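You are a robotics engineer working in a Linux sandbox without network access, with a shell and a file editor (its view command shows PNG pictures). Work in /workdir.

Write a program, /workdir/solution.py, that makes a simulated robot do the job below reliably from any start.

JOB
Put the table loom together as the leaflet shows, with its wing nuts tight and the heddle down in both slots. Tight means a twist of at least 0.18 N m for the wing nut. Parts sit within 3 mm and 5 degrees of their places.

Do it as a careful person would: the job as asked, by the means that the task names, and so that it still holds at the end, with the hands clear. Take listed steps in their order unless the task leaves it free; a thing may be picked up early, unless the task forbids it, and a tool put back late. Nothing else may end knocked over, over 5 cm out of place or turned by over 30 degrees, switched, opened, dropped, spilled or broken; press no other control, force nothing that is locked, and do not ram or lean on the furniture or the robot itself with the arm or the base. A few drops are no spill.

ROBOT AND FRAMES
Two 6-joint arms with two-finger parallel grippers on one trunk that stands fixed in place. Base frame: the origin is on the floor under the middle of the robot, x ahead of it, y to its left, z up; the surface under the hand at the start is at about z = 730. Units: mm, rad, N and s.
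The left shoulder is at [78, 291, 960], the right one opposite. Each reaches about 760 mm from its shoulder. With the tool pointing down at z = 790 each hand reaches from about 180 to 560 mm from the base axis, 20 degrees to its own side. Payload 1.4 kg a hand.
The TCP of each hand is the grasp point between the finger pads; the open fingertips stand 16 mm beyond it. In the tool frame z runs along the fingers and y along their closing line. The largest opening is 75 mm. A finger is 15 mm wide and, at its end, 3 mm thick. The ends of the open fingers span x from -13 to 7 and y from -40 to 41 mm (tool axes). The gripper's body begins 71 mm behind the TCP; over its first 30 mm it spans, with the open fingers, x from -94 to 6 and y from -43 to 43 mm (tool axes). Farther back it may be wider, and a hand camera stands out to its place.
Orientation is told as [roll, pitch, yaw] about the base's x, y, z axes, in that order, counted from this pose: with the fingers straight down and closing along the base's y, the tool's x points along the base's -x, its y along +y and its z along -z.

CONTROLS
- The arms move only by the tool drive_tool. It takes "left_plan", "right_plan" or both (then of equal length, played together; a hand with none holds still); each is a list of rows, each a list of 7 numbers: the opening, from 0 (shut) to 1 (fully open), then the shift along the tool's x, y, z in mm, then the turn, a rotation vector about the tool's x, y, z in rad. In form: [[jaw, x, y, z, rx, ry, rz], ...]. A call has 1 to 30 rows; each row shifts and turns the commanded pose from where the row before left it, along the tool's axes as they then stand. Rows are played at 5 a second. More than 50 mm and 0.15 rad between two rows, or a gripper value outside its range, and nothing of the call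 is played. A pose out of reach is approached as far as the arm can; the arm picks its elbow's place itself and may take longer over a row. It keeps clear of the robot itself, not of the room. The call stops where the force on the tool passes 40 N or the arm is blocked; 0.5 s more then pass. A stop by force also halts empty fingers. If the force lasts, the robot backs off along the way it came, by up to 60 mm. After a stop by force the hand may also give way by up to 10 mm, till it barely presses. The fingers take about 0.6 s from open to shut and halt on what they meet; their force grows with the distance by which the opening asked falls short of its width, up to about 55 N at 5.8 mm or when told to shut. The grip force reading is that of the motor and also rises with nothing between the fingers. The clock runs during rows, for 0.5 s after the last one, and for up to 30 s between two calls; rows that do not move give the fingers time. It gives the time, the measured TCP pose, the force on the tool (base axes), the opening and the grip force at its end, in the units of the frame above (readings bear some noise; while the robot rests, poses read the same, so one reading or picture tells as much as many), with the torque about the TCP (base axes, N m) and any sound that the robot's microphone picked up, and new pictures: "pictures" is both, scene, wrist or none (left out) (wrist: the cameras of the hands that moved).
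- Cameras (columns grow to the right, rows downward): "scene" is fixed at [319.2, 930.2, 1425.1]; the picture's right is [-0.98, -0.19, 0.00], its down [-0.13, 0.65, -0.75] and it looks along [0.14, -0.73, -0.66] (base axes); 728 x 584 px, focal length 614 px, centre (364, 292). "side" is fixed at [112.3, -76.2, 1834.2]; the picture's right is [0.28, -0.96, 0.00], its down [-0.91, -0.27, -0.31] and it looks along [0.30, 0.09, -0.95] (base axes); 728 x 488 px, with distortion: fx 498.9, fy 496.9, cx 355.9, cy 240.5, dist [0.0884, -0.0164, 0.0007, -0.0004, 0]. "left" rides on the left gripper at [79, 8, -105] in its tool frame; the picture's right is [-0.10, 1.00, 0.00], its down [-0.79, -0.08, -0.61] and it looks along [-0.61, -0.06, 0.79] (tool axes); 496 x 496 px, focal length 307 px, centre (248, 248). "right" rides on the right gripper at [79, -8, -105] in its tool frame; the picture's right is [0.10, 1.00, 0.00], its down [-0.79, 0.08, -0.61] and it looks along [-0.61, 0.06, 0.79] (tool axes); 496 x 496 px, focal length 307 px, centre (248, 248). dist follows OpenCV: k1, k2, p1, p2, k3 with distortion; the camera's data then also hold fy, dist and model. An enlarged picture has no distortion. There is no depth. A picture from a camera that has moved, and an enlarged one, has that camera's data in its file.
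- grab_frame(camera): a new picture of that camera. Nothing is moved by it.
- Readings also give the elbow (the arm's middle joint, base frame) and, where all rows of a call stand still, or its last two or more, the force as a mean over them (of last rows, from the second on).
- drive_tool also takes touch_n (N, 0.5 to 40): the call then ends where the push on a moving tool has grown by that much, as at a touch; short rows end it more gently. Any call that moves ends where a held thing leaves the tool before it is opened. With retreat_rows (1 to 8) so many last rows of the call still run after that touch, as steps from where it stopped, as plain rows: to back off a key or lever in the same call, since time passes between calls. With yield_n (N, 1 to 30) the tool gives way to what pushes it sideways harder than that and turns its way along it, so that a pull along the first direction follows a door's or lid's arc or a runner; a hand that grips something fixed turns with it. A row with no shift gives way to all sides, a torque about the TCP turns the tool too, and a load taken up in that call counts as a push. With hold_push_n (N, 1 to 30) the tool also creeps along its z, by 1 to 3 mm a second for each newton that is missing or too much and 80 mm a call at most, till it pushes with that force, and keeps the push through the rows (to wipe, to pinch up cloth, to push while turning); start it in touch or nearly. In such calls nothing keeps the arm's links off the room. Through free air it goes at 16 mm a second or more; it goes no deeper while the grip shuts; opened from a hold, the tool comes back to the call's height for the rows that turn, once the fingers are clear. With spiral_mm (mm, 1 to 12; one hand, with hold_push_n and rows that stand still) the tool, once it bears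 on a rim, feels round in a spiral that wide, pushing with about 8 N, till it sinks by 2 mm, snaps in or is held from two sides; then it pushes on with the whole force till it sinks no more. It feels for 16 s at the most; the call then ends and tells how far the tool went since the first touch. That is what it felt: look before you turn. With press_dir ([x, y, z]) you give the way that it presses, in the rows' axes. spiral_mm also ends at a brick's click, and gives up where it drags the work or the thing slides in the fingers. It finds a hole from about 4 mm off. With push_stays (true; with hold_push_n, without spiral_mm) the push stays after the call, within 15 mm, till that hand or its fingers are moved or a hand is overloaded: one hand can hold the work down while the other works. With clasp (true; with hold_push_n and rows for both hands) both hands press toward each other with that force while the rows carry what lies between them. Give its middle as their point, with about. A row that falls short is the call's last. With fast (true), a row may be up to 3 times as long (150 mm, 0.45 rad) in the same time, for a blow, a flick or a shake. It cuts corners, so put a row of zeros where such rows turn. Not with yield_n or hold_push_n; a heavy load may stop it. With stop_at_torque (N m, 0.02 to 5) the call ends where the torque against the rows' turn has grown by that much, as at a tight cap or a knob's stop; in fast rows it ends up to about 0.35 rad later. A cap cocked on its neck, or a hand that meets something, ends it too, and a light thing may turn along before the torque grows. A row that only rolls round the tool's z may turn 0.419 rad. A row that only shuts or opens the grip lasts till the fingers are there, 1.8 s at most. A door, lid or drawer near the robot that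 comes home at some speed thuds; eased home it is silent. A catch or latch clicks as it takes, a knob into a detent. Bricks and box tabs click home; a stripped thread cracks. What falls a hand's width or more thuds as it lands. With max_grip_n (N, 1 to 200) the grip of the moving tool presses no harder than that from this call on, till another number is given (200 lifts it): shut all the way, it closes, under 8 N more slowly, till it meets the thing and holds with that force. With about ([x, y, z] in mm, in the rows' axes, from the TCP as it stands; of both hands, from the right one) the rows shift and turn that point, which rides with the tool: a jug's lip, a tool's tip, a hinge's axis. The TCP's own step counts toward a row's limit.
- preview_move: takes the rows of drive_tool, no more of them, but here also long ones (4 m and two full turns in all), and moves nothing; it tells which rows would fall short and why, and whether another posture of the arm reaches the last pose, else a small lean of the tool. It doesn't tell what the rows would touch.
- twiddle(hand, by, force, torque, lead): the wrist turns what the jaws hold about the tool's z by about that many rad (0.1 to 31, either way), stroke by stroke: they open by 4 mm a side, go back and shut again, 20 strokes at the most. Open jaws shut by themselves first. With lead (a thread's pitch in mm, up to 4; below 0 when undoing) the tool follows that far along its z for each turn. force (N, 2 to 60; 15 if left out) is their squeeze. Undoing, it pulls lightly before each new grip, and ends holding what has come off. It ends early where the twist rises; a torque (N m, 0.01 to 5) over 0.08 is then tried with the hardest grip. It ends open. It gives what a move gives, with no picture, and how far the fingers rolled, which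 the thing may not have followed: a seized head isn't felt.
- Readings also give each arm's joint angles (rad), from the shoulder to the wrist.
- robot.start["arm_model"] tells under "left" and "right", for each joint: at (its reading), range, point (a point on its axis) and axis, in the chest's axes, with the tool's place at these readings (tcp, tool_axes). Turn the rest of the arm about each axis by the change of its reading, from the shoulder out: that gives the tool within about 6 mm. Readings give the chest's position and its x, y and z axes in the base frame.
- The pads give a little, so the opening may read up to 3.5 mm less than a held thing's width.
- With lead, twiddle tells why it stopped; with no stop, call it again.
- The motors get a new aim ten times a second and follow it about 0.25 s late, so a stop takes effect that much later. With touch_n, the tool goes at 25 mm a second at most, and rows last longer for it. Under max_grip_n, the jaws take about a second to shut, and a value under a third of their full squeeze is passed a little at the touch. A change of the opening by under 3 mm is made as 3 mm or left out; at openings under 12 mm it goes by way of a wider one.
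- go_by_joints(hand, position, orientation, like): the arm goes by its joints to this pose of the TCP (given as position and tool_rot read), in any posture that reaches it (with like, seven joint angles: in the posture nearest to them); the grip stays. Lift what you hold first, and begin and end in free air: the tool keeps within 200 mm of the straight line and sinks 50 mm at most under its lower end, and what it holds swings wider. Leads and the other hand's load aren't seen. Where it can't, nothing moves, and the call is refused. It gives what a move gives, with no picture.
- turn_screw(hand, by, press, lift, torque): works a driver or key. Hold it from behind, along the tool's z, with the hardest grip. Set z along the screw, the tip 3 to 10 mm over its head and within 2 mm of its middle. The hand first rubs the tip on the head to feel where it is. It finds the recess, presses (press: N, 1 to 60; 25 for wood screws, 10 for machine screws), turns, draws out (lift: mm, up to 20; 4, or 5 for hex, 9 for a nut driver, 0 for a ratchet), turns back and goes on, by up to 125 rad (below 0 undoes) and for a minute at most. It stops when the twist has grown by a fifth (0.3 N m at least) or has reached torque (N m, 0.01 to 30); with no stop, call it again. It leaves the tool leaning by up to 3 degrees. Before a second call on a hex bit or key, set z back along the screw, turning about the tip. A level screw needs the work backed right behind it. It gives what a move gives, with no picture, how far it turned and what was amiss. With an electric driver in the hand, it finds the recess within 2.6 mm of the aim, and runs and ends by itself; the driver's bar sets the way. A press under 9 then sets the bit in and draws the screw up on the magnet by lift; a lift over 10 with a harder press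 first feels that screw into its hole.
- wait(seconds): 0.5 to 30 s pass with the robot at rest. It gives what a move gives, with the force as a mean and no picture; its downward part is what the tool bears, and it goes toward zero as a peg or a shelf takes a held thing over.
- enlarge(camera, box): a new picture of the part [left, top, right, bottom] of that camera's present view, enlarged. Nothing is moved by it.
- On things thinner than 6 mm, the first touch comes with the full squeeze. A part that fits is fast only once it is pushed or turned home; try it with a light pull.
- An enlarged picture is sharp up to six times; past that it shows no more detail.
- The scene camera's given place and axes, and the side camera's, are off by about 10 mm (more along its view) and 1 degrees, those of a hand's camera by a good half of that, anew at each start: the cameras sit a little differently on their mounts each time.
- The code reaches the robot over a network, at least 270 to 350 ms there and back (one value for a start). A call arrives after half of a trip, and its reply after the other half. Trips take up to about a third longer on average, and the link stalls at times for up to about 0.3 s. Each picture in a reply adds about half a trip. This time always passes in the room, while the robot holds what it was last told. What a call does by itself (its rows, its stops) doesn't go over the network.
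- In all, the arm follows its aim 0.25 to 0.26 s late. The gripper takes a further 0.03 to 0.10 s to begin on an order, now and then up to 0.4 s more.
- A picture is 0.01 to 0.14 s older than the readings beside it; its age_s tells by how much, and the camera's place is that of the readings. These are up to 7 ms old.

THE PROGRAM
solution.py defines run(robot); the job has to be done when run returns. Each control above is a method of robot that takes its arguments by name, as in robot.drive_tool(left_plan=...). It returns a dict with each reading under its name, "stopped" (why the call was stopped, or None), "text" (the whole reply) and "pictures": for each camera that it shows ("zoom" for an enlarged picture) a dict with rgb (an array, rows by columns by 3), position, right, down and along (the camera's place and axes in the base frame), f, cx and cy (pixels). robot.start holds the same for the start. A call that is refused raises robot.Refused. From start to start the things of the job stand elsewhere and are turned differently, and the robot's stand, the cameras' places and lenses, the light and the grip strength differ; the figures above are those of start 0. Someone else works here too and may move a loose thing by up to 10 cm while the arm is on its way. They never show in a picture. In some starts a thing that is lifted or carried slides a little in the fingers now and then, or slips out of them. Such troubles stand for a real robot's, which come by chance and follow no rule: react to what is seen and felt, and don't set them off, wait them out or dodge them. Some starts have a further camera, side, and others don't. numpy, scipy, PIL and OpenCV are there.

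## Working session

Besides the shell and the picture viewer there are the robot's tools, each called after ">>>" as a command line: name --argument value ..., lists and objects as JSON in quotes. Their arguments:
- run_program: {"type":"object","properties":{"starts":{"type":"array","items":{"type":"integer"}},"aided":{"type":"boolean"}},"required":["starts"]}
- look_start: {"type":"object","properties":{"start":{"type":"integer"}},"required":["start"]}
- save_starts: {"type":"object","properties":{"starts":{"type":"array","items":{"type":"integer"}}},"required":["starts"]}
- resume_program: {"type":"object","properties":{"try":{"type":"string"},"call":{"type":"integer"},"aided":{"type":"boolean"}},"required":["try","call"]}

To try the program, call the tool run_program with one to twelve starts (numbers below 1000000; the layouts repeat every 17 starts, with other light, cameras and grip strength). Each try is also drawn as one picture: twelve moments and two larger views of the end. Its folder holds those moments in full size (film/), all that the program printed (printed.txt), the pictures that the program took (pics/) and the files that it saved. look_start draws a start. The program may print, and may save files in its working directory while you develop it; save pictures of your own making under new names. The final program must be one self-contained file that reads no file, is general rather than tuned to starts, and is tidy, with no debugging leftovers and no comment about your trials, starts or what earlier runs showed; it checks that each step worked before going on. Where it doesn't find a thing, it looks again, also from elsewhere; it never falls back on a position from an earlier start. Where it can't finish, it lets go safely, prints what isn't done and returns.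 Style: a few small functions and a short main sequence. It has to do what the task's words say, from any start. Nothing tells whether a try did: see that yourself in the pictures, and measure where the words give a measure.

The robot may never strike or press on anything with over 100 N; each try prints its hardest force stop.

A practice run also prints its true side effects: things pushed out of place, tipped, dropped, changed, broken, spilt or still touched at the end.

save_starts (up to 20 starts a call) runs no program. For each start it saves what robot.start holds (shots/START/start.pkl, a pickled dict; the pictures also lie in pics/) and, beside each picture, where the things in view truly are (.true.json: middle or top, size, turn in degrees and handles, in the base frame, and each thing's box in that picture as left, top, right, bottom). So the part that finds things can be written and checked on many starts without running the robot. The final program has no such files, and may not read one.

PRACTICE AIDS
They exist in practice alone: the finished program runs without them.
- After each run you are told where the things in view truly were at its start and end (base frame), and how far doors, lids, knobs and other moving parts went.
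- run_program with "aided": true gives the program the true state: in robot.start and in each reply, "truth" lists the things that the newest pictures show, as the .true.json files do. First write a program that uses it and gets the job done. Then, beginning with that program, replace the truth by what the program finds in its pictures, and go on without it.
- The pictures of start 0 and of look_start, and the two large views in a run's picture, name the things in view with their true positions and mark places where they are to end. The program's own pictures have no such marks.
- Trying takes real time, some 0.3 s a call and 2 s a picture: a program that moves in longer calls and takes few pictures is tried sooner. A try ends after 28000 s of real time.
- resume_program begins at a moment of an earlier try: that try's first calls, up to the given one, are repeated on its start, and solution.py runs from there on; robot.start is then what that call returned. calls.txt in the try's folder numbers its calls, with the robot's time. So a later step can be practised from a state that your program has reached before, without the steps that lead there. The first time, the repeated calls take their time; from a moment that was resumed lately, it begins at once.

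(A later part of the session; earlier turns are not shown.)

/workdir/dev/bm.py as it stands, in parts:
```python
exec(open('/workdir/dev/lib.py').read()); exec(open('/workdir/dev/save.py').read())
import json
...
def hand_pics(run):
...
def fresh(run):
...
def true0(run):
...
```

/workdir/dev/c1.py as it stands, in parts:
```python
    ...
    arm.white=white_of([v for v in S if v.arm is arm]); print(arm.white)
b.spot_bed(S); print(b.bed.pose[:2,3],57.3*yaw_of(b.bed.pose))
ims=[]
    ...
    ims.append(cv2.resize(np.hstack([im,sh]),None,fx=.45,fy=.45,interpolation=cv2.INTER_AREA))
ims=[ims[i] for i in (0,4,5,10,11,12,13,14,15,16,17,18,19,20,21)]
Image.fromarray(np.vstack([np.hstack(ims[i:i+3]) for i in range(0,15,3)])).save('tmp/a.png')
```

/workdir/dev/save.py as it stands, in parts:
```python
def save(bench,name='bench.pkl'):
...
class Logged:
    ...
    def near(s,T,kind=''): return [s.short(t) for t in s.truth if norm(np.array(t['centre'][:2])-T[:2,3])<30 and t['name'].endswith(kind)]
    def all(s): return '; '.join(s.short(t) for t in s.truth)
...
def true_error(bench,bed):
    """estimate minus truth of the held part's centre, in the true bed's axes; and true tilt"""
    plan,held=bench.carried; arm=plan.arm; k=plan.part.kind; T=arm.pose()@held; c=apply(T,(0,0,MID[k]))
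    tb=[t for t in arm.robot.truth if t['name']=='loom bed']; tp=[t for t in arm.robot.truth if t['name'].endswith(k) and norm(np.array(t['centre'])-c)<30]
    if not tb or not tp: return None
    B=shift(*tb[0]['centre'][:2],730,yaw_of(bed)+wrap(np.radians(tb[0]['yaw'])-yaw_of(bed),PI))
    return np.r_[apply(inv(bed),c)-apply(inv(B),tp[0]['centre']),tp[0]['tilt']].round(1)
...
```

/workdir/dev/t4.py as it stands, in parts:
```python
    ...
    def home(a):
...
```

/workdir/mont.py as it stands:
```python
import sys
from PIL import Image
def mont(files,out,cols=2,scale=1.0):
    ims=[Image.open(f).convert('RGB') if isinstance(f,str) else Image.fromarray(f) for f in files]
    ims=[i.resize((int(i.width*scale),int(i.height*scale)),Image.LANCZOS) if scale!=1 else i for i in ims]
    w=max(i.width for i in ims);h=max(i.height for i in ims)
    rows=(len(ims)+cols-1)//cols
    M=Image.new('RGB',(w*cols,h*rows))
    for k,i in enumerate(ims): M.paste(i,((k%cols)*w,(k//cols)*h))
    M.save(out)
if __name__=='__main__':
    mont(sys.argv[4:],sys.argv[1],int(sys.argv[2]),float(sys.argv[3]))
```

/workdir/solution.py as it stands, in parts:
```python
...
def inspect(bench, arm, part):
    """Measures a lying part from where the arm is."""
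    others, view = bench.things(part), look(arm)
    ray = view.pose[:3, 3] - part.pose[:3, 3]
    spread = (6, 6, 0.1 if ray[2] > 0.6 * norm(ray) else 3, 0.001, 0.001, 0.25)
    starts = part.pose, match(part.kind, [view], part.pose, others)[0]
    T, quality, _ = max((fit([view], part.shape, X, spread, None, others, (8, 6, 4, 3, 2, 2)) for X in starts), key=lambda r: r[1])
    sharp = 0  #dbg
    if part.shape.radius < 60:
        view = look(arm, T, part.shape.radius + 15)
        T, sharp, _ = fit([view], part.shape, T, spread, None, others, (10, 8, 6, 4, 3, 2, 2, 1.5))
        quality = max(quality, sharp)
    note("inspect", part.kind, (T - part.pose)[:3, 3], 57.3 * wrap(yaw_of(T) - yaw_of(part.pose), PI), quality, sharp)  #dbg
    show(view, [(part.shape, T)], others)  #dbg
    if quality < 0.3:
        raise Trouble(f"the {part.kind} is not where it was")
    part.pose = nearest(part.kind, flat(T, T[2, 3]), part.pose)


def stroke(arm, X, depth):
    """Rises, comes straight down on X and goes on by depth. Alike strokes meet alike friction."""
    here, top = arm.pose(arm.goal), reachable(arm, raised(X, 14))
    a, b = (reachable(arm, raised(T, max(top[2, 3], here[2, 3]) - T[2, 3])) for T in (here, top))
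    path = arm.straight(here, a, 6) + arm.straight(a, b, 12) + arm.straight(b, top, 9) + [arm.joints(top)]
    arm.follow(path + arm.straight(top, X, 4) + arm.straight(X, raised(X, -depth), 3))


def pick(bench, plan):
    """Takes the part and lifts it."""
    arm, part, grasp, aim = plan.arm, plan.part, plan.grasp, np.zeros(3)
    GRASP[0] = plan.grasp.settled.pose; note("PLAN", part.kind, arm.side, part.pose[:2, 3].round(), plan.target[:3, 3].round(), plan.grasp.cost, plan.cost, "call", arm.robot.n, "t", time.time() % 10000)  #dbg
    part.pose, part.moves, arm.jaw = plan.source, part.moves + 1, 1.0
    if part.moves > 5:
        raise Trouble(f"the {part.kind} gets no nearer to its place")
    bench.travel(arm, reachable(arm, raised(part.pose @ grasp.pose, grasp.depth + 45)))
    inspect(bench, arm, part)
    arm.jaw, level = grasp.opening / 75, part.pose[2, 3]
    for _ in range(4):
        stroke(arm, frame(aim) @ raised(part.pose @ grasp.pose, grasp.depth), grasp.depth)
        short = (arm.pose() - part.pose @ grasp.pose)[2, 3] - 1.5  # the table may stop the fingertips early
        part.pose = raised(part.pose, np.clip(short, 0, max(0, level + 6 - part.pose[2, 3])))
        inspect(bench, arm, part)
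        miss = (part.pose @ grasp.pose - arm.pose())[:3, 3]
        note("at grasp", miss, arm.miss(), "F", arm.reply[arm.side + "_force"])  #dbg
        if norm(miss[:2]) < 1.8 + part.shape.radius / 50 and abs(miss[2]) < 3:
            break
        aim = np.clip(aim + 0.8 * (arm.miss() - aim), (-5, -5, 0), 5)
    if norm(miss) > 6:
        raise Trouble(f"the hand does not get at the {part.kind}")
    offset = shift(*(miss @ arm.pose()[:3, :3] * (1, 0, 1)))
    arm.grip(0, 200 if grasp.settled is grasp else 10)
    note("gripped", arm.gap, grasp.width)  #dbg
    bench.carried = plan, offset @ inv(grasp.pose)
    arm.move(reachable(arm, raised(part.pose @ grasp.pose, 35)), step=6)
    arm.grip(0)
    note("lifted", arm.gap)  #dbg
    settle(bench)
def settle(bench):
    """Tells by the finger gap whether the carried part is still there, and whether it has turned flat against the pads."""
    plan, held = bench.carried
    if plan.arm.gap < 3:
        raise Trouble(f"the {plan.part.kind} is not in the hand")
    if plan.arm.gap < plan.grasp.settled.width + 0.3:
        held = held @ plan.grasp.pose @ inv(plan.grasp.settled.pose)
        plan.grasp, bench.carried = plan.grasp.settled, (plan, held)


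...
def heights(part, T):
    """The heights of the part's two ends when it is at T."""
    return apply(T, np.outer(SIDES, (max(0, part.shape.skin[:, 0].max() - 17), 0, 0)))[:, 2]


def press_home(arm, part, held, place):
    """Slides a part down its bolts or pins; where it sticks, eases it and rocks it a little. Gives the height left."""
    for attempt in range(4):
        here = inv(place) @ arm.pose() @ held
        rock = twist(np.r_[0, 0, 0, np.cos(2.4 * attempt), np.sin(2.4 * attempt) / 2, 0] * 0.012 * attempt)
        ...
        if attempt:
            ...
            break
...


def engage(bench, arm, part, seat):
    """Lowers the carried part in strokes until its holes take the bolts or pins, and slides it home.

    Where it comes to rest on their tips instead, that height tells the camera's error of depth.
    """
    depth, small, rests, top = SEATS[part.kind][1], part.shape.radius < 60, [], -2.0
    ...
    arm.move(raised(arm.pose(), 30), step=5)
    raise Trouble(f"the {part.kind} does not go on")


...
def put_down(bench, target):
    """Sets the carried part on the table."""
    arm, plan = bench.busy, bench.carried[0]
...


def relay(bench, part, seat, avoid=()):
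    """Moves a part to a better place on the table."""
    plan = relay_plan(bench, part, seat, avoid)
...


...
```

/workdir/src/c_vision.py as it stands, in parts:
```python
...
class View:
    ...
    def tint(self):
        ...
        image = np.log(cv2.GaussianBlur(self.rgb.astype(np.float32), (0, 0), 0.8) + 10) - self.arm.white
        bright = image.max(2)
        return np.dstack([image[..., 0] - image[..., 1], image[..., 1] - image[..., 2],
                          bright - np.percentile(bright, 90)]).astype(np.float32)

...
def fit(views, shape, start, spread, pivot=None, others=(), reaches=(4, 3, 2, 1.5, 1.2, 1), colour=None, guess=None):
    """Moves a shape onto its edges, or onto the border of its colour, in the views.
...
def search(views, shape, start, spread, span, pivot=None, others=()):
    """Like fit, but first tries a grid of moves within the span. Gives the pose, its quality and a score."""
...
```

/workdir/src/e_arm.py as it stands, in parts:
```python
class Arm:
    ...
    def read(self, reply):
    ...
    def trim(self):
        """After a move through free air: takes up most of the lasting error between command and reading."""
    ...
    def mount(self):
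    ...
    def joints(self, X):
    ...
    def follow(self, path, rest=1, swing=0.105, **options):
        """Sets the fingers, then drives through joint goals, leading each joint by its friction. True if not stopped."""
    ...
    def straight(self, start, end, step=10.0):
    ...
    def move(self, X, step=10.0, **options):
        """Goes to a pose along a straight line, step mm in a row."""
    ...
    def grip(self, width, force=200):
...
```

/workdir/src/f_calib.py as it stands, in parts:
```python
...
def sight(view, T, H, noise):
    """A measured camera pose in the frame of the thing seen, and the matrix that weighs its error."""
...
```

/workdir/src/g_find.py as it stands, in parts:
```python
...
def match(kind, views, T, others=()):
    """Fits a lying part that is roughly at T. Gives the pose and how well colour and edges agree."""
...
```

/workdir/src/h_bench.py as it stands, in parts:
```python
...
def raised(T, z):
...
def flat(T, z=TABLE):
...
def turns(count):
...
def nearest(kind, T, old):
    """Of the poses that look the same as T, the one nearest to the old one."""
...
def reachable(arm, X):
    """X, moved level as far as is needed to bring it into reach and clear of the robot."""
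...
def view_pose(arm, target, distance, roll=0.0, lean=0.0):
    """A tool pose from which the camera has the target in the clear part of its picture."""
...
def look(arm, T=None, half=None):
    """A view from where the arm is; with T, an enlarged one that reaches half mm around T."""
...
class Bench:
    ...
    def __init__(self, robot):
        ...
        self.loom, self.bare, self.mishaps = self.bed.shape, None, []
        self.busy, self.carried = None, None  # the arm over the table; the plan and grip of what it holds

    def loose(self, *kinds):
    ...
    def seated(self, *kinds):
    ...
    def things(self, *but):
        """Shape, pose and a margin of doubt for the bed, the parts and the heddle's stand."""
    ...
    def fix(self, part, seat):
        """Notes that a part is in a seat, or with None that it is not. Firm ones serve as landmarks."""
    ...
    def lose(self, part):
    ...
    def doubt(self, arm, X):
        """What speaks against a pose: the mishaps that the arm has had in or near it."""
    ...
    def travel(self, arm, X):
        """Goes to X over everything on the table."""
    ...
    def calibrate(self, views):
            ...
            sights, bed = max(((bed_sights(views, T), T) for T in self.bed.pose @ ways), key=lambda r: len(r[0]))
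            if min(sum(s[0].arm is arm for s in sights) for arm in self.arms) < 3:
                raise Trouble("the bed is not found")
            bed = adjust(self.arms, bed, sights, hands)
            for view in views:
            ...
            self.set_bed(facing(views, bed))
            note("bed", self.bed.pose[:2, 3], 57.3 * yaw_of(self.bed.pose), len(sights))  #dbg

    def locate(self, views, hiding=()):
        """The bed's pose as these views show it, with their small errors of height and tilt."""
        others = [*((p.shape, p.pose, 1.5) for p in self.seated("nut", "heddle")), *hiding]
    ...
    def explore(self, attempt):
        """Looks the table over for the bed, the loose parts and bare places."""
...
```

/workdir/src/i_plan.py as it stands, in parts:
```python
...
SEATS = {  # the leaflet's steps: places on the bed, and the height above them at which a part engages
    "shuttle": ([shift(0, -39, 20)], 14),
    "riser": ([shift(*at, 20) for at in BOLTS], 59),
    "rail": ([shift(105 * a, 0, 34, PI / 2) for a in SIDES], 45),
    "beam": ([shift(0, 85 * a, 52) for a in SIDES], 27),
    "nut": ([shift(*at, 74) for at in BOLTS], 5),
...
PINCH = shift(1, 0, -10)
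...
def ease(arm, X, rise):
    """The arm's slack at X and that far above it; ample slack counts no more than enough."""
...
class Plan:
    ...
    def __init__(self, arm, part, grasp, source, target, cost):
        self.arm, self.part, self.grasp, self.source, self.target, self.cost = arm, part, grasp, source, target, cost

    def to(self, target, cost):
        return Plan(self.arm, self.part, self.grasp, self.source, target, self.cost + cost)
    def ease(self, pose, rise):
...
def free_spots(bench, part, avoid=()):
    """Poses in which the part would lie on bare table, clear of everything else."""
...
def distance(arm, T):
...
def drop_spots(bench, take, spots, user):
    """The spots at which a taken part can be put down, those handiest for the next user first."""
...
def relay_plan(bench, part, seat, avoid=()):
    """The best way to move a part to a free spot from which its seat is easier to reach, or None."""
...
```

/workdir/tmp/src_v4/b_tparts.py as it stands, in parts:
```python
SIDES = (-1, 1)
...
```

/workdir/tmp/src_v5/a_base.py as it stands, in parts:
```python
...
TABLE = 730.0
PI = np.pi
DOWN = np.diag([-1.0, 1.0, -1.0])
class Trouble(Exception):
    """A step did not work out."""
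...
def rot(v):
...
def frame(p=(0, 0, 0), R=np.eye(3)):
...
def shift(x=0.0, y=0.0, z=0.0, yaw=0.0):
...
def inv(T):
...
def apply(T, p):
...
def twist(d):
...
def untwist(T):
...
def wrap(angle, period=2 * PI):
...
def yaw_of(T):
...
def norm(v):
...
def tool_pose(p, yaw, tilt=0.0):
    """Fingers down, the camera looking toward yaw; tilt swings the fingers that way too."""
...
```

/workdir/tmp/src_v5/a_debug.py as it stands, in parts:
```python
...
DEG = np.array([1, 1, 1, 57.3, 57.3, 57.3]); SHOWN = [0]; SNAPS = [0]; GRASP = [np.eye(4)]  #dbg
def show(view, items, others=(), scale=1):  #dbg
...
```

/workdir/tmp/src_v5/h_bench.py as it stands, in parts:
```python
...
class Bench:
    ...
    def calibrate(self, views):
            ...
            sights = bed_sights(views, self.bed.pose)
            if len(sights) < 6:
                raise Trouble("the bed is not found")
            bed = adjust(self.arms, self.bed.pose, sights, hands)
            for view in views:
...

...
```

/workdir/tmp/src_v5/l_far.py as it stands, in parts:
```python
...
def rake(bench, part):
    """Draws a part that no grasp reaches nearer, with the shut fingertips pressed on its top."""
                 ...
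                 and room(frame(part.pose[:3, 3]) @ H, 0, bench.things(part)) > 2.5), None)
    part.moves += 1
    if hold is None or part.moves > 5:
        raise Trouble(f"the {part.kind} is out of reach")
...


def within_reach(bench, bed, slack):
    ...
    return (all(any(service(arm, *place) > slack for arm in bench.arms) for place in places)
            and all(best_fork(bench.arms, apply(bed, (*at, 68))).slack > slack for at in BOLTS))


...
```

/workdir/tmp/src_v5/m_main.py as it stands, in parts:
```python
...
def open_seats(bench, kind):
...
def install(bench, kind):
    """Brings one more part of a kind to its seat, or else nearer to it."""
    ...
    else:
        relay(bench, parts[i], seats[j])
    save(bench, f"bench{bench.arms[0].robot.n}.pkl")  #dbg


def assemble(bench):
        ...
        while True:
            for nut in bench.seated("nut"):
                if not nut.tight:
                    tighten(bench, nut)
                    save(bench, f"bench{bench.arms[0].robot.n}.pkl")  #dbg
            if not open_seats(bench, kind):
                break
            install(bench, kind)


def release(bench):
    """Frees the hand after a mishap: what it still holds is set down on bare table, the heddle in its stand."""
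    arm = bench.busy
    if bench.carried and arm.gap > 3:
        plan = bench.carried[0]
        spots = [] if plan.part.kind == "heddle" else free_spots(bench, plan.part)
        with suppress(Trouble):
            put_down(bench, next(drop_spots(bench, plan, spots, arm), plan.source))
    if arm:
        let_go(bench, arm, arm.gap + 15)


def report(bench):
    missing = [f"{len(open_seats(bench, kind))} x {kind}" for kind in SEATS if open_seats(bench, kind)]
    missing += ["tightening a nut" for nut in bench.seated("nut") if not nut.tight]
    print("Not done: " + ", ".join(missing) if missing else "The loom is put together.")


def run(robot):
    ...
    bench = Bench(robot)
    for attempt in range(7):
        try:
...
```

```bash
cd /workdir; cat > src/j_work.py <<'E'
# ---------------------------------------------------------------- picking and placing

def inspect(bench, arm, part):
    """Measures a lying part from where the arm is."""
    others, view, shape = bench.things(part), look(arm), part.shape
    ray = view.pose[:3, 3] - part.pose[:3, 3]
    spread = (5, 5, 0.1 if ray[2] > 0.6 * norm(ray) else 3, 0.001, 0.001, 0.25)
    starts = part.pose, match(part.kind, [view], part.pose, others)[0]
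    T, quality, _ = max((search([view], shape, X, spread, (9, 7, 0, 0, 0, 4 / shape.radius), None, others) for X in starts),
                        key=lambda r: r[2])
    record("inspect", bench, [view], kind=part.kind, pose=part.pose, result=T, quality=quality); sharp = 0  #dbg
    if shape.radius < 60:
        view = look(arm, T, shape.radius + 15)
        T, sharp, _ = fit([view], shape, T, spread, None, others, (8, 6, 4, 3, 2, 2, 1.5))
        quality = max(quality, sharp)
    note("inspect", part.kind, (T - part.pose)[:3, 3], 57.3 * wrap(yaw_of(T) - yaw_of(part.pose), PI), quality, sharp)  #dbg
    show(view, [(part.shape, T)], others)  #dbg
    if quality < 0.3:
        bench.lose(part)
    part.pose = nearest(part.kind, flat(T, T[2, 3]), part.pose)


def stroke(arm, X, depth):
    """Rises, comes straight down on X and goes on by depth. Alike strokes meet alike friction."""
    here, top = arm.pose(arm.goal), reachable(arm, raised(X, 14))
    a, b = (reachable(arm, raised(T, max(top[2, 3], here[2, 3]) - T[2, 3])) for T in (here, top))
    path = arm.straight(here, a, 6) + arm.straight(a, b, 12) + arm.straight(b, top, 9) + [arm.joints(top)]
    arm.follow(path + arm.straight(top, X, 4) + arm.straight(X, raised(X, -depth), 3))


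def count_move(part):
    part.moves += 1
    if part.moves > 6:
        raise Trouble(f"the {part.kind} gets no nearer to its place")


def reach_for(bench, plan):
    """Brings the open fingers down around the part, correcting by sight."""
    arm, part, grasp = plan.arm, plan.part, plan.grasp
    part.pose, arm.jaw = plan.source, 1.0
    bench.travel(arm, reachable(arm, raised(part.pose @ grasp.pose, grasp.depth + 45)))
    inspect(bench, arm, part)
    arm.jaw, level, aim = grasp.opening / 75, part.pose[2, 3], np.zeros(3)
    stroke(arm, reachable(arm, raised(part.pose @ grasp.pose, grasp.depth + 18)), 8)
    for _ in range(4):
        aim = np.clip(aim + 0.8 * (arm.miss() - aim), (-9, -9, 0), 9)
        stroke(arm, frame(aim) @ raised(part.pose @ grasp.pose, grasp.depth), grasp.depth)
        short = (arm.pose() - part.pose @ grasp.pose)[2, 3] - 1.5  # the table may stop the fingertips early
        part.pose = raised(part.pose, np.clip(short, 0, max(0, level + 6 - part.pose[2, 3])) * (part.kind != "heddle"))
        inspect(bench, arm, part)
        miss = (part.pose @ grasp.pose - arm.pose())[:3, 3]
        note("at grasp", miss, arm.miss(), "F", arm.reply[arm.side + "_force"])  #dbg
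        if norm(miss[:2]) < 1.8 + part.shape.radius / 50 and abs(miss[2]) < 3:
            return
    if norm(miss) > 6:
        raise Trouble(f"the hand does not get at the {part.kind}")


def pick(bench, plan):
    """Takes the part and lifts it."""
    arm, part, grasp = plan.arm, plan.part, plan.grasp
    note("PLAN", part.kind, arm.side, part.pose[:2, 3].round(), plan.target[:3, 3].round(), plan.grasp.cost, plan.cost, "call", arm.robot.n, "t", time.time() % 10000)  #dbg
    count_move(part)
    reach_for(bench, plan)
    miss = untwist(inv(arm.pose()) @ part.pose @ grasp.pose)
    plan.gripped = plan.held = twist(miss * (1, 0, 1, 0, 1, 0)) @ inv(grasp.pose)
    arm.grip(0, 200 if grasp.settled is grasp else 10)
    note("gripped", arm.gap, grasp.width)  #dbg
    bench.carried = plan
    arm.move(reachable(arm, raised(part.pose @ grasp.pose, 35)), step=6)
    arm.grip(0)
    note("lifted", arm.gap)  #dbg
    settle(plan)


def settle(plan):
    """Tells by the finger gap whether the carried part is still there, and whether it has turned flat against the pads."""
    if plan.arm.gap < 3:
        raise Trouble(f"the {plan.part.kind} is not in the hand")
    if plan.arm.gap < plan.grasp.settled.width + 0.3 and plan.grasp is not plan.grasp.settled:
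        plan.gripped = plan.held = plan.gripped @ plan.grasp.pose @ inv(plan.grasp.settled.pose)
        plan.grasp = plan.grasp.settled


def see_held(plan):
    """Measures the carried part in the hand, where it may have slid. Gives the views."""
    settle(plan)
    arm, kind, shape = plan.arm, plan.part.kind, plan.part.shape
    views = [look(arm)]
    tool, free = views[0].tool, 0.02 if kind == "heddle" else 1  # the heddle shows neither its height nor its pitch
    pivot = tool @ inv(PINCH)
    if shape.radius < 60:
        views.append(look(arm, tool @ plan.held, shape.radius + 25))
    else:
        pivot[:3, :3] = (tool @ plan.gripped)[:3, :3]
    spread = (3, 0.7, 2 * free, 0.015, 0.04 * free, 0.2 if kind == "nut" else 0.015)
    span = (5 if shape.radius < 60 else 12, 1, 4 * free, 0, 0.06 * free, 0)
    T, quality, _ = search(views, shape, tool @ plan.gripped, spread, span, pivot)
    note("   held", quality, untwist(inv(tool) @ T @ plan.grasp.pose) * DEG, arm.gap)  #dbg
    plan.held = inv(tool) @ T
    return views


def measure(bench, plan):
    """Measures the carried part in the hand and the bed. Gives the bed's pose as the camera sees it now."""
    views = see_held(plan)
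    shape, T = plan.part.shape, views[0].tool @ plan.held
    bed = bench.locate(views, [(shape, T, 2.0)])
    show(views[-1], [(shape, T), (bench.loom, bed)], [(shape, T, 0.0)])  #dbg
    record("measure", bench, views, kind=plan.part.kind, gripped=plan.gripped, held=plan.held, grasp=plan.grasp.pose, target=plan.target, result=bed)  #dbg
    return bed


def heights(part, T):
    """The heights of the part's two ends when it is at T."""
    return apply(T, np.outer(SIDES, (max(0, part.shape.skin[:, 0].max() - 17), 0, 0)))[:, 2]


def press_home(plan, place):
    """Slides a part down its bolts or pins; where it sticks, eases it and rocks it a little. Gives the height left."""
    arm, held = plan.arm, plan.held
    for attempt in range(4):
        here = inv(place) @ arm.pose() @ held
        rock = twist(np.r_[0, 0, 0, np.cos(2.4 * attempt), np.sin(2.4 * attempt) / 2, 0] * 0.012 * attempt)
        over = place @ shift(*here[:2, 3] / 2, here[2, 3] + 4 * (attempt > 0), yaw_of(here) / 2) @ rock
        if attempt:
            arm.move(over @ inv(held), step=3)
        arm.move(raised(over, place[2, 3] - over[2, 3] - 6) @ inv(held), step=4, touch_n=14)
        left = heights(plan.part, inv(place) @ arm.pose() @ held).max()
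        note("home", attempt, untwist(inv(place) @ arm.pose() @ held) * DEG, "F", arm.reply[arm.side + "_force"], bool(arm.reply["stopped"]))  #dbg
        if left < 3.5 + 1.5 * attempt:
            break
    return left


def engage(bench, plan, seat):
    """Lowers the carried part in strokes until its holes take the bolts or pins, and slides it home.

    Where it comes to rest on their tips instead, that height tells the camera's error of depth.
    """
    arm, part, rests, top = plan.arm, plan.part, [], -2.0
    depth, small = SEATS[part.kind][1], part.shape.radius < 60
    gate = raised(seat, depth)
    above = 75 if part.kind == "heddle" else 60
    bench.travel(arm, reachable(arm, raised(bench.bed.pose @ gate @ inv(plan.held) @ shift(35 * small), above)))
    aim = measure(bench, plan) @ gate
    for attempt in range(18):
        used = plan.held
        stroke(arm, aim @ inv(used), 13)
        bed = measure(bench, plan)
        tool = inv(bed @ gate) @ arm.pose()
        here, off = tool @ plan.held, untwist(tool @ used)
        height = heights(part, here).max()
        note("stroke", part.kind, attempt, untwist(here) * DEG, heights(part, here), "F", arm.reply[arm.side + "_force"], "err", true_error(bench, bed))  #dbg
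        if height < top - min(5.0, 0.6 * depth):
            centred = abs(here[0, 3]) < 1.0 + attempt / 10 if part.kind == "heddle" else norm(here[:2, 3]) < 5
            if centred and (part.kind in ("nut", "heddle") or press_home(plan, bed @ seat) < 0.4 * depth):
                return
        elif height < 5:
            rests.append(height)
            top = sorted(rests)[len(rests) // 2]
        ray = here[:3, 3] - (tool @ arm.mount())[:3, 3]
        bias = ray[:2] / min(ray[2], -0.7 * norm(ray)) * top * small * bool(rests)
        x, y, turn = 0.7 * max(0, attempt - 1) ** 0.5 * np.cos(attempt * np.array([2.4, 2.4, 1.0]) - (0, PI / 2, 0))
        aim = aim @ shift(*((x * (part.kind != "heddle"), y) + bias - off[:2]), 0, turn / 250 - off[5])
    arm.move(raised(arm.pose(), 30), step=5)
    raise Trouble(f"the {part.kind} does not go on")


def let_go(bench, arm, opening):
    arm.move(raised(arm.pose(), -1), step=3)
    arm.grip(opening)
    bench.carried = None
    arm.move(reachable(arm, raised(arm.pose(), 45)), step=8)


def glances(bench, arm, part):
    """Views of a part: one from where the arm is, then two from elsewhere."""
    arm.grip(75)
    yield look(arm)
    for roll in (1.2, -1.2):
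        yield from bench.views(arm, [view_pose(arm, part.pose[:3, 3] + (0, 0, 20), 190 + part.shape.radius / 2, roll)])


def misfit(bench, view, part):
    """The pose of a part relative to its seat as the view shows it, or None if it is not seen there."""
    place, others = bench.locate([view]) @ part.seat, bench.things(part)
    if part.kind == "heddle":
        T, quality, _ = search([view], part.shape, place, (4, 2, 0.1, 0.02, 0.001, 0.02), (8, 3, 0, 0, 0, 0.02), None, others)
    else:
        fits = [(*fit([view], part.shape, raised(place, z), (2, 2, 2, 0.02, 0.02, 0.03), None, others, (6, 4, 3, 2, 1.5))[:2], z)
                for z in np.arange(0, SEATS[part.kind][1] + 5, 8)]
        T, quality, _ = max(fits, key=lambda r: r[1] - 0.1 * (r[2] > 0))
    note("misfit", part.kind, quality, untwist(inv(place) @ T) * DEG, view.arm.robot.near(place, part.kind))  #dbg
    show(view, [(part.shape, T)], others); record("misfit", bench, [view], kind=part.kind, seat=part.seat, result=T, quality=quality)  #dbg
    return inv(place) @ T if quality > 0.35 else None


def sits(part, off):
    if part.kind == "heddle":
        return abs(off[0, 3]) < 2.1 and abs(off[1, 3]) < 2.5
    return heights(part, off).max() < 4 + SEATS[part.kind][1] / 10 and norm(off[:2, 3]) < 4


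def fit_in(bench, plan):
    """Carries out a plan whose target is a seat, and looks whether the part sits there. If not, it counts as loose."""
    arm, part, seat = plan.arm, plan.part, inv(bench.bed.pose) @ plan.target
    pick(bench, plan)
    engage(bench, plan, seat)
    bench.fix(part, seat)
    let_go(bench, arm, plan.grasp.opening)
    if part.kind != "nut":
        askew = None
        for view in glances(bench, arm, part):
            off = misfit(bench, view, part)
            if off is not None and sits(part, off):
                return
            askew = off if askew is None else askew
        if askew is None:
            bench.lose(part)
        bench.fix(part, None)
        part.pose = flat(part.pose @ askew, (part.pose @ askew)[2, 3])


def put_down(bench, target):
    """Sets the carried part on the table."""
    plan = bench.carried
    arm, part = plan.arm, plan.part
    bench.travel(arm, reachable(arm, raised(target @ inv(plan.held), 25)))
    views = see_held(plan)
    show(views[-1], [(part.shape, arm.pose() @ plan.held)])  #dbg
    target = target @ shift(yaw=yaw_of(inv(target) @ arm.pose() @ plan.held))
    stroke(arm, raised(target @ inv(plan.held), 3), 10)
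    note("down", untwist(inv(target) @ arm.pose() @ plan.held) * DEG, "F", arm.reply[arm.side + "_force"])  #dbg
    part.pose = flat(arm.pose() @ plan.held, target[2, 3])
    let_go(bench, arm, plan.grasp.opening)
    inspect(bench, arm, part)
    part.pose = flat(part.pose, target[2, 3])
    note("TRUE", arm.robot.near(part.pose, part.kind))  #dbg


def relay(bench, part, seat, avoid=()):
    """Moves a part to a better place on the table."""
    plan = relay_plan(bench, part, seat, avoid)
    if plan is None:
        rake(bench, part)
    else:
        pick(bench, plan)
        put_down(bench, plan.target)


E
sed -i 's/^    views = see_held(plan)\n    show(views\[-1\], \[(part/XX/' src/j_work.py
cat > src/k_nuts.py <<'E'
# ---------------------------------------------------------------- tightening

FORK, WIDE, HALF_TURN = 19.0, 48.0, PI + 0.15
FORK_SLANTS = [(0, 0), (0.12, 0), (0.24, 0), (0, -0.1), (0.2, 0.1), (0, -0.2), (0.2, 0.2), (0.1, -0.28)]  # tilt and lean
TIGHT = 0.52  # as the wrist reads it; its friction makes up a part of that


class Fork:
    """A way to swing a hand half a turn about a nut, with a fingertip on each side of its hub."""

    def __init__(self, arm, nut, tilt, lean):
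        out = nut - arm.chain.foot
        heading = np.arctan2(out[1], out[0])
        self.arm, self.nut, self.tilt = arm, nut, tilt
        self.lean = rot(lean * np.array([np.sin(heading), -np.cos(heading), 0] if lean > 0 else [0, -1, 0]))
        self.first, self.last = heading + HALF_TURN / 2, heading - HALF_TURN / 2
        self.slack = min(ease(arm, self.pose(h, 11), 0) for h in np.linspace(self.first, self.last, 9))

    def pose(self, heading, rise, turn=0.0):
        return shift(*self.nut + (0, 0, rise), turn) @ frame(R=self.lean) @ tool_pose((0, 0, 0), heading, self.tilt) @ PINCH

    def swing(self, end, gap, **options):
        """Sets the fingers to a gap and turns them to a heading; wide ones keep higher. True if not stopped."""
        arm, middle = self.arm, (self.first + self.last) / 2
        start = middle + wrap(yaw_of(frame(R=self.lean.T) @ arm.pose(arm.goal) @ frame(R=DOWN)) - middle)
        arm.jaw, rise = gap / 75, 12 if gap == FORK else 21
        path = [arm.joints(self.pose(h, rise)) for h in np.linspace(start, end, int(abs(end - start) / 0.22) + 2)]
        return arm.follow(path, swing=0.27, fast=True, **options)

    def spin(self, wings):
        """Runs the nut down by up to half a turn. True if it resisted."""
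        lag = wrap(wings - self.first, PI)
        if abs(lag) > 0.7:
            self.swing(self.first - (-0.2 - lag) % PI, WIDE)
        return not self.swing(self.last, FORK, stop_at_torque=0.2) or self.torque() > 0.3

    def wrench(self, wings):
        """Pinches the nut across its wing tips and turns it in small steps until it is tight. Gives the torque."""
        arm, start = self.arm, self.last + 0.35 + (wings + PI / 2 - self.last - 0.35) % PI
        self.swing(start, WIDE)
        arm.move(self.pose(start - 0.3, 9.5, 0.3), step=4)
        arm.grip(0)
        for turn in np.linspace(0.15, -0.45, 5):
            arm.move(self.pose(start - 0.3, 9.5, turn))
            note("  step", turn, self.torque(), arm.gap, arm.miss(), arm.reply[arm.side + "_force"])  #dbg
            if self.torque() > TIGHT:
                break
        return self.torque() * (arm.gap > 25)

    def torque(self):
        return self.arm.reply[self.arm.side + "_wrist_torque"][2]


def best_fork(bench, nut):
    """The most upright fork with ample slack, or else the one with the most."""
    forks = []
    for (tilt, lean), arm in product(FORK_SLANTS, sorted(bench.arms, key=lambda arm: distance(arm, frame(nut)))):
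        fork = Fork(arm, nut, tilt, lean)
        forks.append((fork.slack - bench.doubt(arm, fork.pose(fork.first, 0)) / 30, fork))
        if forks[-1][0] > 0.14:
            break
    return max(forks, key=lambda r: r[0])[1]


def see_nut(bench, view, nut):
    """Measures a nut on its bolt. Gives its pose as the view shows it, or None if it is not seen there."""
    bed = bench.locate([view])
    T, quality, _ = max((fit([view], nut.shape, X, (0.4, 0.4, 2, 0.001, 0.001, 0.3), reaches=(4, 3, 2, 1.5))
                         for X in bed @ nut.seat @ turns(16)[:8]), key=lambda r: r[1])
    show(view, [(nut.shape, T), (bench.loom, bed)], [(nut.shape, T, 0.0)]); record("nut", bench, [view], seat=nut.seat, result=T, quality=quality)  #dbg
    note("nut", quality, (inv(bed) @ T)[2, 3] - 68, 57.3 * yaw_of(T), view.arm.robot.near(T, "nut"))  #dbg
    if quality > 0.33:
        nut.seat = shift(*nut.seat[:2, 3], np.clip((inv(bed) @ T)[2, 3], 68, 74), yaw_of(inv(bed) @ T))
        return bed @ nut.seat


def tighten(bench, nut):
    """Runs a nut down with the fingers as a fork around its wings, then wrenches it until the wrist feels it tight."""
    count_move(nut)
    fork = best_fork(bench, apply(bench.bed.pose, (*nut.seat[:2, 3], 68)))
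    arm, snug, torque = fork.arm, False, 0.0
    note("TIGHTEN", arm.side, fork.tilt, np.arccos(fork.lean[2, 2]), fork.slack, "call", arm.robot.n)  #dbg
    arm.jaw = WIDE / 75
    bench.travel(arm, reachable(arm, raised(fork.pose(fork.first, 21), 35)))
    for step in range(40):
        seen = see_nut(bench, look(arm), nut)
        if seen is None or torque > TIGHT:
            break
        fork.nut, height = seen[:3, 3], nut.seat[2, 3] - 68
        if step == 0:
            stroke(arm, fork.pose(fork.first, 33), 12)
        elif snug:
            torque = fork.wrench(yaw_of(seen))
            snug = torque > 0.3
        else:
            snug = fork.spin(yaw_of(seen)) and height < 2.5 or height < 0.2
        note(" turn", snug, arm.miss(), "T", fork.torque(), arm.gap, "t", time.time() % 10000, "call", arm.robot.n)  #dbg
        fork.swing(fork.first, WIDE)
        arm.trim()
    nut.tight = torque > TIGHT and nut.seat[2, 3] < 70.5
    if not nut.tight:
        bench.mishaps.append((arm, arm.pose()))
    arm.move(reachable(arm, raised(arm.pose(), 40)), step=10)
    if seen is None and all(see_nut(bench, view, nut) is None for view in glances(bench, arm, nut)):
        bench.lose(nut)


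E
python - <<'E'
def sub(path,*pairs):
    s=open(path).read()
    for a,b in zip(pairs[::2],pairs[1::2]):
        assert s.count(a)==1,(path,a,s.count(a))
        s=s.replace(a,b)
    open(path,'w').write(s)
sub('src/j_work.py','''    views = see_held(plan)
    show(views[-1], [(part.shape, arm.pose() @ plan.held)])  #dbg''','''    see_held(plan)''')
sub('src/l_far.py','best_fork(bench.arms, apply','best_fork(bench, apply','''    part.moves += 1
    if hold is None or part.moves > 5:''','''    count_move(part)
    if hold is None:''')
sub('src/i_plan.py','''self.source, self.target, self.cost = arm, part, grasp, source, target, cost
''','''self.source, self.target, self.cost = arm, part, grasp, source, target, cost
        self.gripped = self.held = None  # the part's pose in the tool frame: when it was taken, and as last seen
''')
sub('src/h_bench.py','the plan and grip of what it holds','the plan for what it holds')
s=open('src/m_main.py').read()
a=s.index('def release('); b=s.index('def report(')
s=s[:a]+'''def release(bench):
    """Frees the hand after a mishap: what it still holds goes back to where it lay, or onto bare table."""
    arm, plan = bench.busy, bench.carried
    if arm is None:
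        return
    bench.mishaps.append((arm, arm.pose()))
    if plan and plan.part.seat is None and arm.gap > 3:
        on_loom = plan.source[2, 3] > TABLE + 15 and plan.part.kind != "heddle"
        with suppress(Trouble):
            put_down(bench, next(drop_spots(bench, plan, free_spots(bench, plan.part) * on_loom, arm), plan.source))
    with suppress(Trouble):
        if bench.carried:
            let_go(bench, arm, arm.gap + 15)


'''+s[b:]
s=s.replace('range(7)','range(12)')
s=s.replace('''            for nut in bench.seated("nut"):
                if not nut.tight:
                    tighten(bench, nut)
                    save(bench, f"bench{bench.arms[0].robot.n}.pkl")  #dbg
            if not open_seats(bench, kind):
                break
            install(bench, kind)
''','''            slack_nuts = [nut for nut in bench.seated("nut") if not nut.tight]
            if slack_nuts:
                tighten(bench, slack_nuts[0])
            elif open_seats(bench, kind):
                install(bench, kind)
            else:
                break
            save(bench, f"bench{bench.arms[0].robot.n}.pkl")  #dbg
''').replace('''        relay(bench, parts[i], seats[j])
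    save(bench, f"bench{bench.arms[0].robot.n}.pkl")  #dbg
''','''        relay(bench, parts[i], seats[j])
''')
open('src/m_main.py','w').write(s)
sub('dev/save.py','plan,held=bench.carried; arm=plan.arm','plan=bench.carried; held=plan.held; arm=plan.arm')
E
cat dev/m10.py; cat > dev/r4.py <<'E'
exec(open('/workdir/dev/bm.py').read())
def record(*a,**k): pass
import types
runs=sorted(r.split('/')[1] for r in glob.glob('runs/03[04]_*') if len(hand_pics(r.split('/')[1]))>=22)[int(sys.argv[1])::2]
for run in runs:
    b,V=fresh(run); TT=true0(run); L=[]
    def note(*a): L.append(a)
    it=iter([V[12:17],V[17:22]]); b.circle_bed=lambda arm,ways: next(it)
    b.park=lambda a:None; sv=iter([V[:6],V[6:12]]); b.survey=lambda arm,k: next(sv)
    t0=time.time(); os.chdir('/workdir/tmp'); b.explore(int(run.split('start')[1])); os.chdir('/workdir')
    tb=[t for t in TT if t['name']=='loom bed'][0]; d=b.bed.pose[:2,3]-tb['centre'][:2]
    E=[min(norm(p.pose[:2,3]-d-t['centre'][:2]) for t in TT if t['name'].endswith(p.kind)) for p in b.parts]
    print(run,f'{time.time()-t0:.0f}s','sights',[a[3] for a in L if a[0]=='bed'],'bed',d.round(),'n',len(b.parts),'worst',np.sort(E)[-3:].round(),'min found',min((a[3],a[1]) for a in L if a[0]=='found'),'max spare',max([(a[3],a[1]) for a in L if a[0]=='spare'],default=None),flush=True)
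E
export OMP_NUM_THREADS=1; (python dev/r4.py 0 > tmp/o1 & python dev/r4.py 1 > tmp/o2; wait) 2>&1 | tail; cat tmp/o1 tmp/o2 | sed 's/np.float..//g'
```

```text
def run(robot):
    r=robot.grab_frame(camera='scene'); t=r['truth']; t=t['things'] if isinstance(t,dict) else t
    for x in t: print(x['name'],x['centre'],x['size'],x['yaw'],x['tilt'],x['foot_top_z'])
    b=[x for x in t if x['name']=='loom bed'][0]['box']
    robot.enlarge(camera='scene',box=[b[0]-15,b[1]-25,b[2]+15,b[3]+5])
Traceback (most recent call last):
  File "/workdir/dev/r4.py", line 10, in <module>
    t0=time.time(); os.chdir('/workdir/tmp'); b.explore(int(run.split('start')[1])); os.chdir('/workdir')
                                              ~~~~~~~~~^^^^^^^^^^^^^^^^^^^^^^^^^^^^
  File "<string>", line 213, in explore
  File "<string>", line 179, in calibrate
Trouble: the bed is not found
030_start0 24s sights [16, 18, 18] bed [1. 3.] n 16 worst [  4.   6. 120.] min found ((0.27), 'nut') max spare ((0.32), 'beam')
030_start13 23s sights [14, 20, 20] bed [ 5. -2.] n 16 worst [ 3.  3. 69.] min found ((0.31), 'nut') max spare ((0.36), 'block')
030_start6 23s sights [18, 22, 22] bed [ 4. -3.] n 16 worst [  3.   4. 170.] min found ((0.32), 'nut') max spare ((0.53), 'beam')
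034_start1 23s sights [15, 19, 19] bed [ 8. -0.] n 16 worst [ 6.  7. 66.] min found ((0.43), 'rail') max spare ((0.45), 'block')
034_start12 23s sights [16, 21, 20] bed [-0. -3.] n 16 worst [ 5.  7. 48.] min found ((0.38), 'nut') max spare ((0.4), 'block')
034_start15 22s sights [19, 19, 19] bed [12.  3.] n 16 worst [  5.   5. 215.] min found ((0.42), 'beam') max spare ((0.26), 'heddle')
030_start10 23s sights [14, 20, 19] bed [7. 1.] n 16 worst [ 4.  5. 95.] min found ((0.34), 'nut') max spare ((0.4), 'block')
030_start2 22s sights [13, 17, 17] bed [ 0. -4.] n 16 worst [ 5.  7. 61.] min found ((0.32), 'nut') max spare ((0.28), 'rail')
030_start7 24s sights [16, 19, 18] bed [4. 0.] n 16 worst [  2.   3. 157.] min found ((0.46), 'nut') max spare ((0.42), 'block')
034_start11 24s sights [17, 21, 21] bed [ 4. -4.] n 16 worst [  5.   5. 174.] min found ((0.35), 'rail') max spare ((0.48), 'block')
034_start14 23s sights [15, 22, 22] bed [-8.  2.] n 16 worst [  5.   5. 206.] min found ((0.47), 'nut') max spare ((0.35), 'block')
034_start16 22s sights [17, 17, 17] bed [-1.  5.] n 16 worst [10. 10. 81.] min found ((0.3), 'nut') max spare ((0.3), 'heddle')
034_start4 23s sights [18, 20, 19] bed [ 5. -3.] n 16 worst [  7.   8. 109.] min found ((0.27), 'nut') max spare ((0.35), 'block')
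034_start7 21s sights [16, 20, 19] bed [ 6. -1.] n 16 worst [  4.   5. 158.] min found ((0.4), 'rail') max spare ((0.47), 'block')
034_start9 21s sights [20, 21, 21] bed [-2.  0.] n 16 worst [  3.   4. 169.] min found ((0.33), 'nut') max spare ((0.41), 'block')
```

```bash
cd /workdir; sed -i 's/b.spot_bed(S);/b.set_bed(b.spot_bed(S));/; s/for i in (0,4,5,10,11,12,13,14,15,16,17,18,19,20,21)/for i in (0,4,5,11,12,13,17,18,19,20,21,14)/; s/range(0,15,3)/range(0,12,3)/; s/view.share(.floor.)/view.share("wood")/' dev/c1.py; python dev/c1.py 034_start3; python mont.py tmp/b.png 4 1.2 tmp/bare{0,1,6,7,12,14,15,16}.png
```

```text
[ 0.02  0.01 -0.04]
[ 0.04  0.01 -0.05]
[376.25  89.82] 80.109423497139
0.55 0.44 | 0.44 0.66 | 0.33 0.28 | 0.33 0.31 | 0.41 0.32 | 0.46 0.69 | 0.61 0.25 | 0.44 0.62 | 0.0 0.0 | 0.65 0.7 | 0.7 0.64 | 0.64 0.66 | 0.73 0.73 | 0.73 0.69 | 0.68 0.47 | 0.69 0.68 | 0.69 0.68 | 0.34 0.39 | 0.52 0.33 | 0.29 0.5 | 0.47 0.44 | 0.42 0.41 | 
```

View /workdir/tmp/a.png

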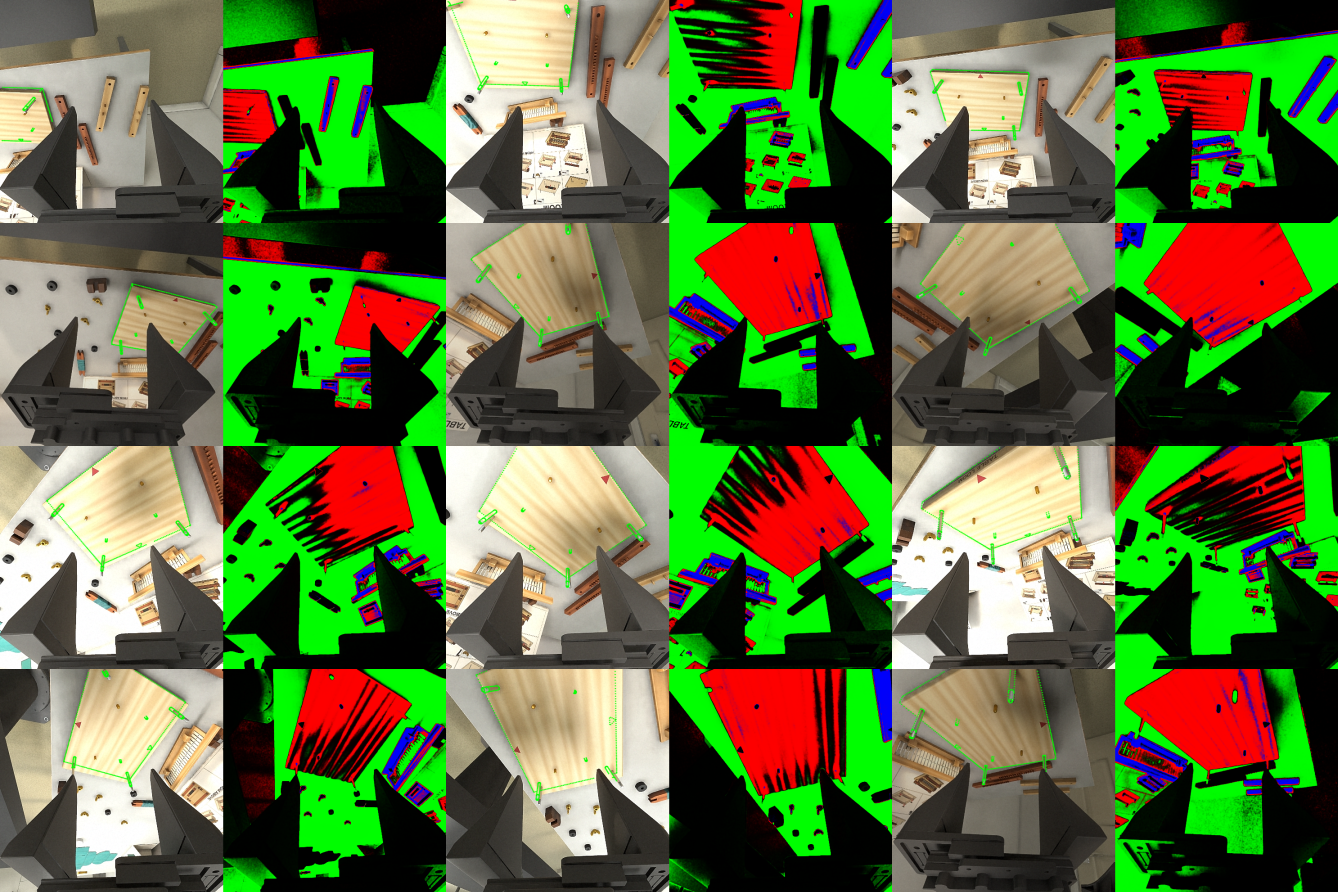

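```bash
cd /workdir; cat > dev/sub.py <<'E'
def sub(path,*pairs):
    s=open(path).read()
    for a,b in zip(pairs[::2],pairs[1::2]):
        assert s.count(a)==1,(path,a,s.count(a))
        s=s.replace(a,b)
    open(path,'w').write(s)
E
python - <<'E'
exec(open('dev/sub.py').read())
sub('src/c_vision.py','''        bright = image.max(2)
        return np.dstack([image[..., 0] - image[..., 1], image[..., 1] - image[..., 2],
                          bright - np.percentile(bright, 90)]).astype(np.float32)''',
'''        red, yellow, bright = image[..., 0] - image[..., 1], image[..., 1] - image[..., 2], image.max(2)
        red = np.where(self.rgb[..., 0] > 245, np.maximum(red, np.minimum(0.55 * yellow, 0.15)), red)  # overexposed
        return np.dstack([red, yellow, bright - np.percentile(bright, 90)]).astype(np.float32)''')
sub('src/h_bench.py','''            if min(sum(s[0].arm is arm for s in sights) for arm in self.arms) < 3:
                raise Trouble("the bed is not found")
''','''            if len(sights) < 6:
                raise Trouble("the bed is not found")
''','''len(sights))  #dbg
''','''len(sights))  #dbg
        if min(sum(view.arm is arm for view, *_ in sights) for arm in self.arms) < 4:
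            raise Trouble("a camera does not show the bed well enough")
''')
sub('dev/r4.py',"[int(sys.argv[1])::2]","[int(sys.argv[1])::2] if len(sys.argv)<3 else sys.argv[2:]","default=None),flush","default=None),[(a[1],a[2]) for a in L if a[0]=='spare' and a[3]>0.38],flush")
E
export OMP_NUM_THREADS=1; (python dev/r4.py 0 034_start3 034_start5 034_start8 > tmp/o1 & python dev/r4.py 1 030_start6 034_start11 034_start7 > tmp/o2; wait) 2>&1 | tail; cat tmp/o1 tmp/o2 | sed 's/np.float..//g'; python - <<'E'
exec(open('/workdir/dev/bm.py').read())
for r in ('030_start6','034_start11'): print([(t['name'].split()[-1],t['centre'][:2]) for t in true0(r)])
E
```

```text
034_start3 21s sights [18, 21, 21] bed [6. 2.] n 16 worst [ 4.  4. 83.] min found ((0.3), 'block') max spare ((0.29), 'beam') []
034_start5 23s sights [15, 20, 20] bed [4. 0.] n 16 worst [  5.   7. 103.] min found ((0.41), 'nut') max spare ((0.27), 'heddle') []
034_start8 23s sights [18, 20, 20] bed [-9.  0.] n 16 worst [  5.   6. 216.] min found ((0.4), 'nut') max spare ((0.42), 'block') [('block', array([ 392., -395.,  730.])), ('block', array([ 392., -395.,  730.]))]
030_start6 21s sights [18, 22, 22] bed [ 4. -3.] n 16 worst [  3.   4. 170.] min found ((0.32), 'nut') max spare ((0.53), 'beam') [('beam', array([651., 338., 730.]))]
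034_start11 23s sights [17, 21, 21] bed [ 4. -4.] n 16 worst [  4.   5. 174.] min found ((0.35), 'rail') max spare ((0.48), 'block') [('block', array([ 608., -102.,  730.]))]
034_start7 22s sights [16, 20, 19] bed [ 6. -1.] n 16 worst [  4.   5. 158.] min found ((0.4), 'rail') max spare ((0.47), 'block') [('block', array([ 524., -191.,  730.]))]
[('bed', [476.0, 27.0]), ('riser', [376.0, -371.0]), ('riser', [642.0, -385.0]), ('riser', [327.0, -237.0]), ('riser', [644.0, -197.0]), ('rail', [458.0, 298.0]), ('rail', [442.0, 403.0]), ('beam', [417.0, 210.0]), ('beam', [646.0, 341.0]), ('block', [366.0, -303.0]), ('block', [377.0, -184.0]), ('heddle', [672.0, 26.0]), ('shuttle', [494.0, -203.0]), ('nut', [610.0, -282.0]), ('nut', [652.0, -124.0]), ('nut', [315.0, -126.0])]
[('bed', [453.0, -14.0]), ('riser', [476.0, -215.0]), ('riser', [445.0, -287.0]), ('riser', [345.0, -224.0]), ('riser', [363.0, -425.0]), ('rail', [408.0, 297.0]), ('rail', [640.0, 315.0]), ('beam', [475.0, 155.0]), ('beam', [472.0, 219.0]), ('block', [604.0, -97.0]), ('block', [451.0, -357.0]), ('heddle', [659.0, 39.0]), ('shuttle', [642.0, -253.0]), ('nut', [301.0, -305.0]), ('nut', [394.0, -226.0]), ('nut', [386.0, -274.0])]
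```

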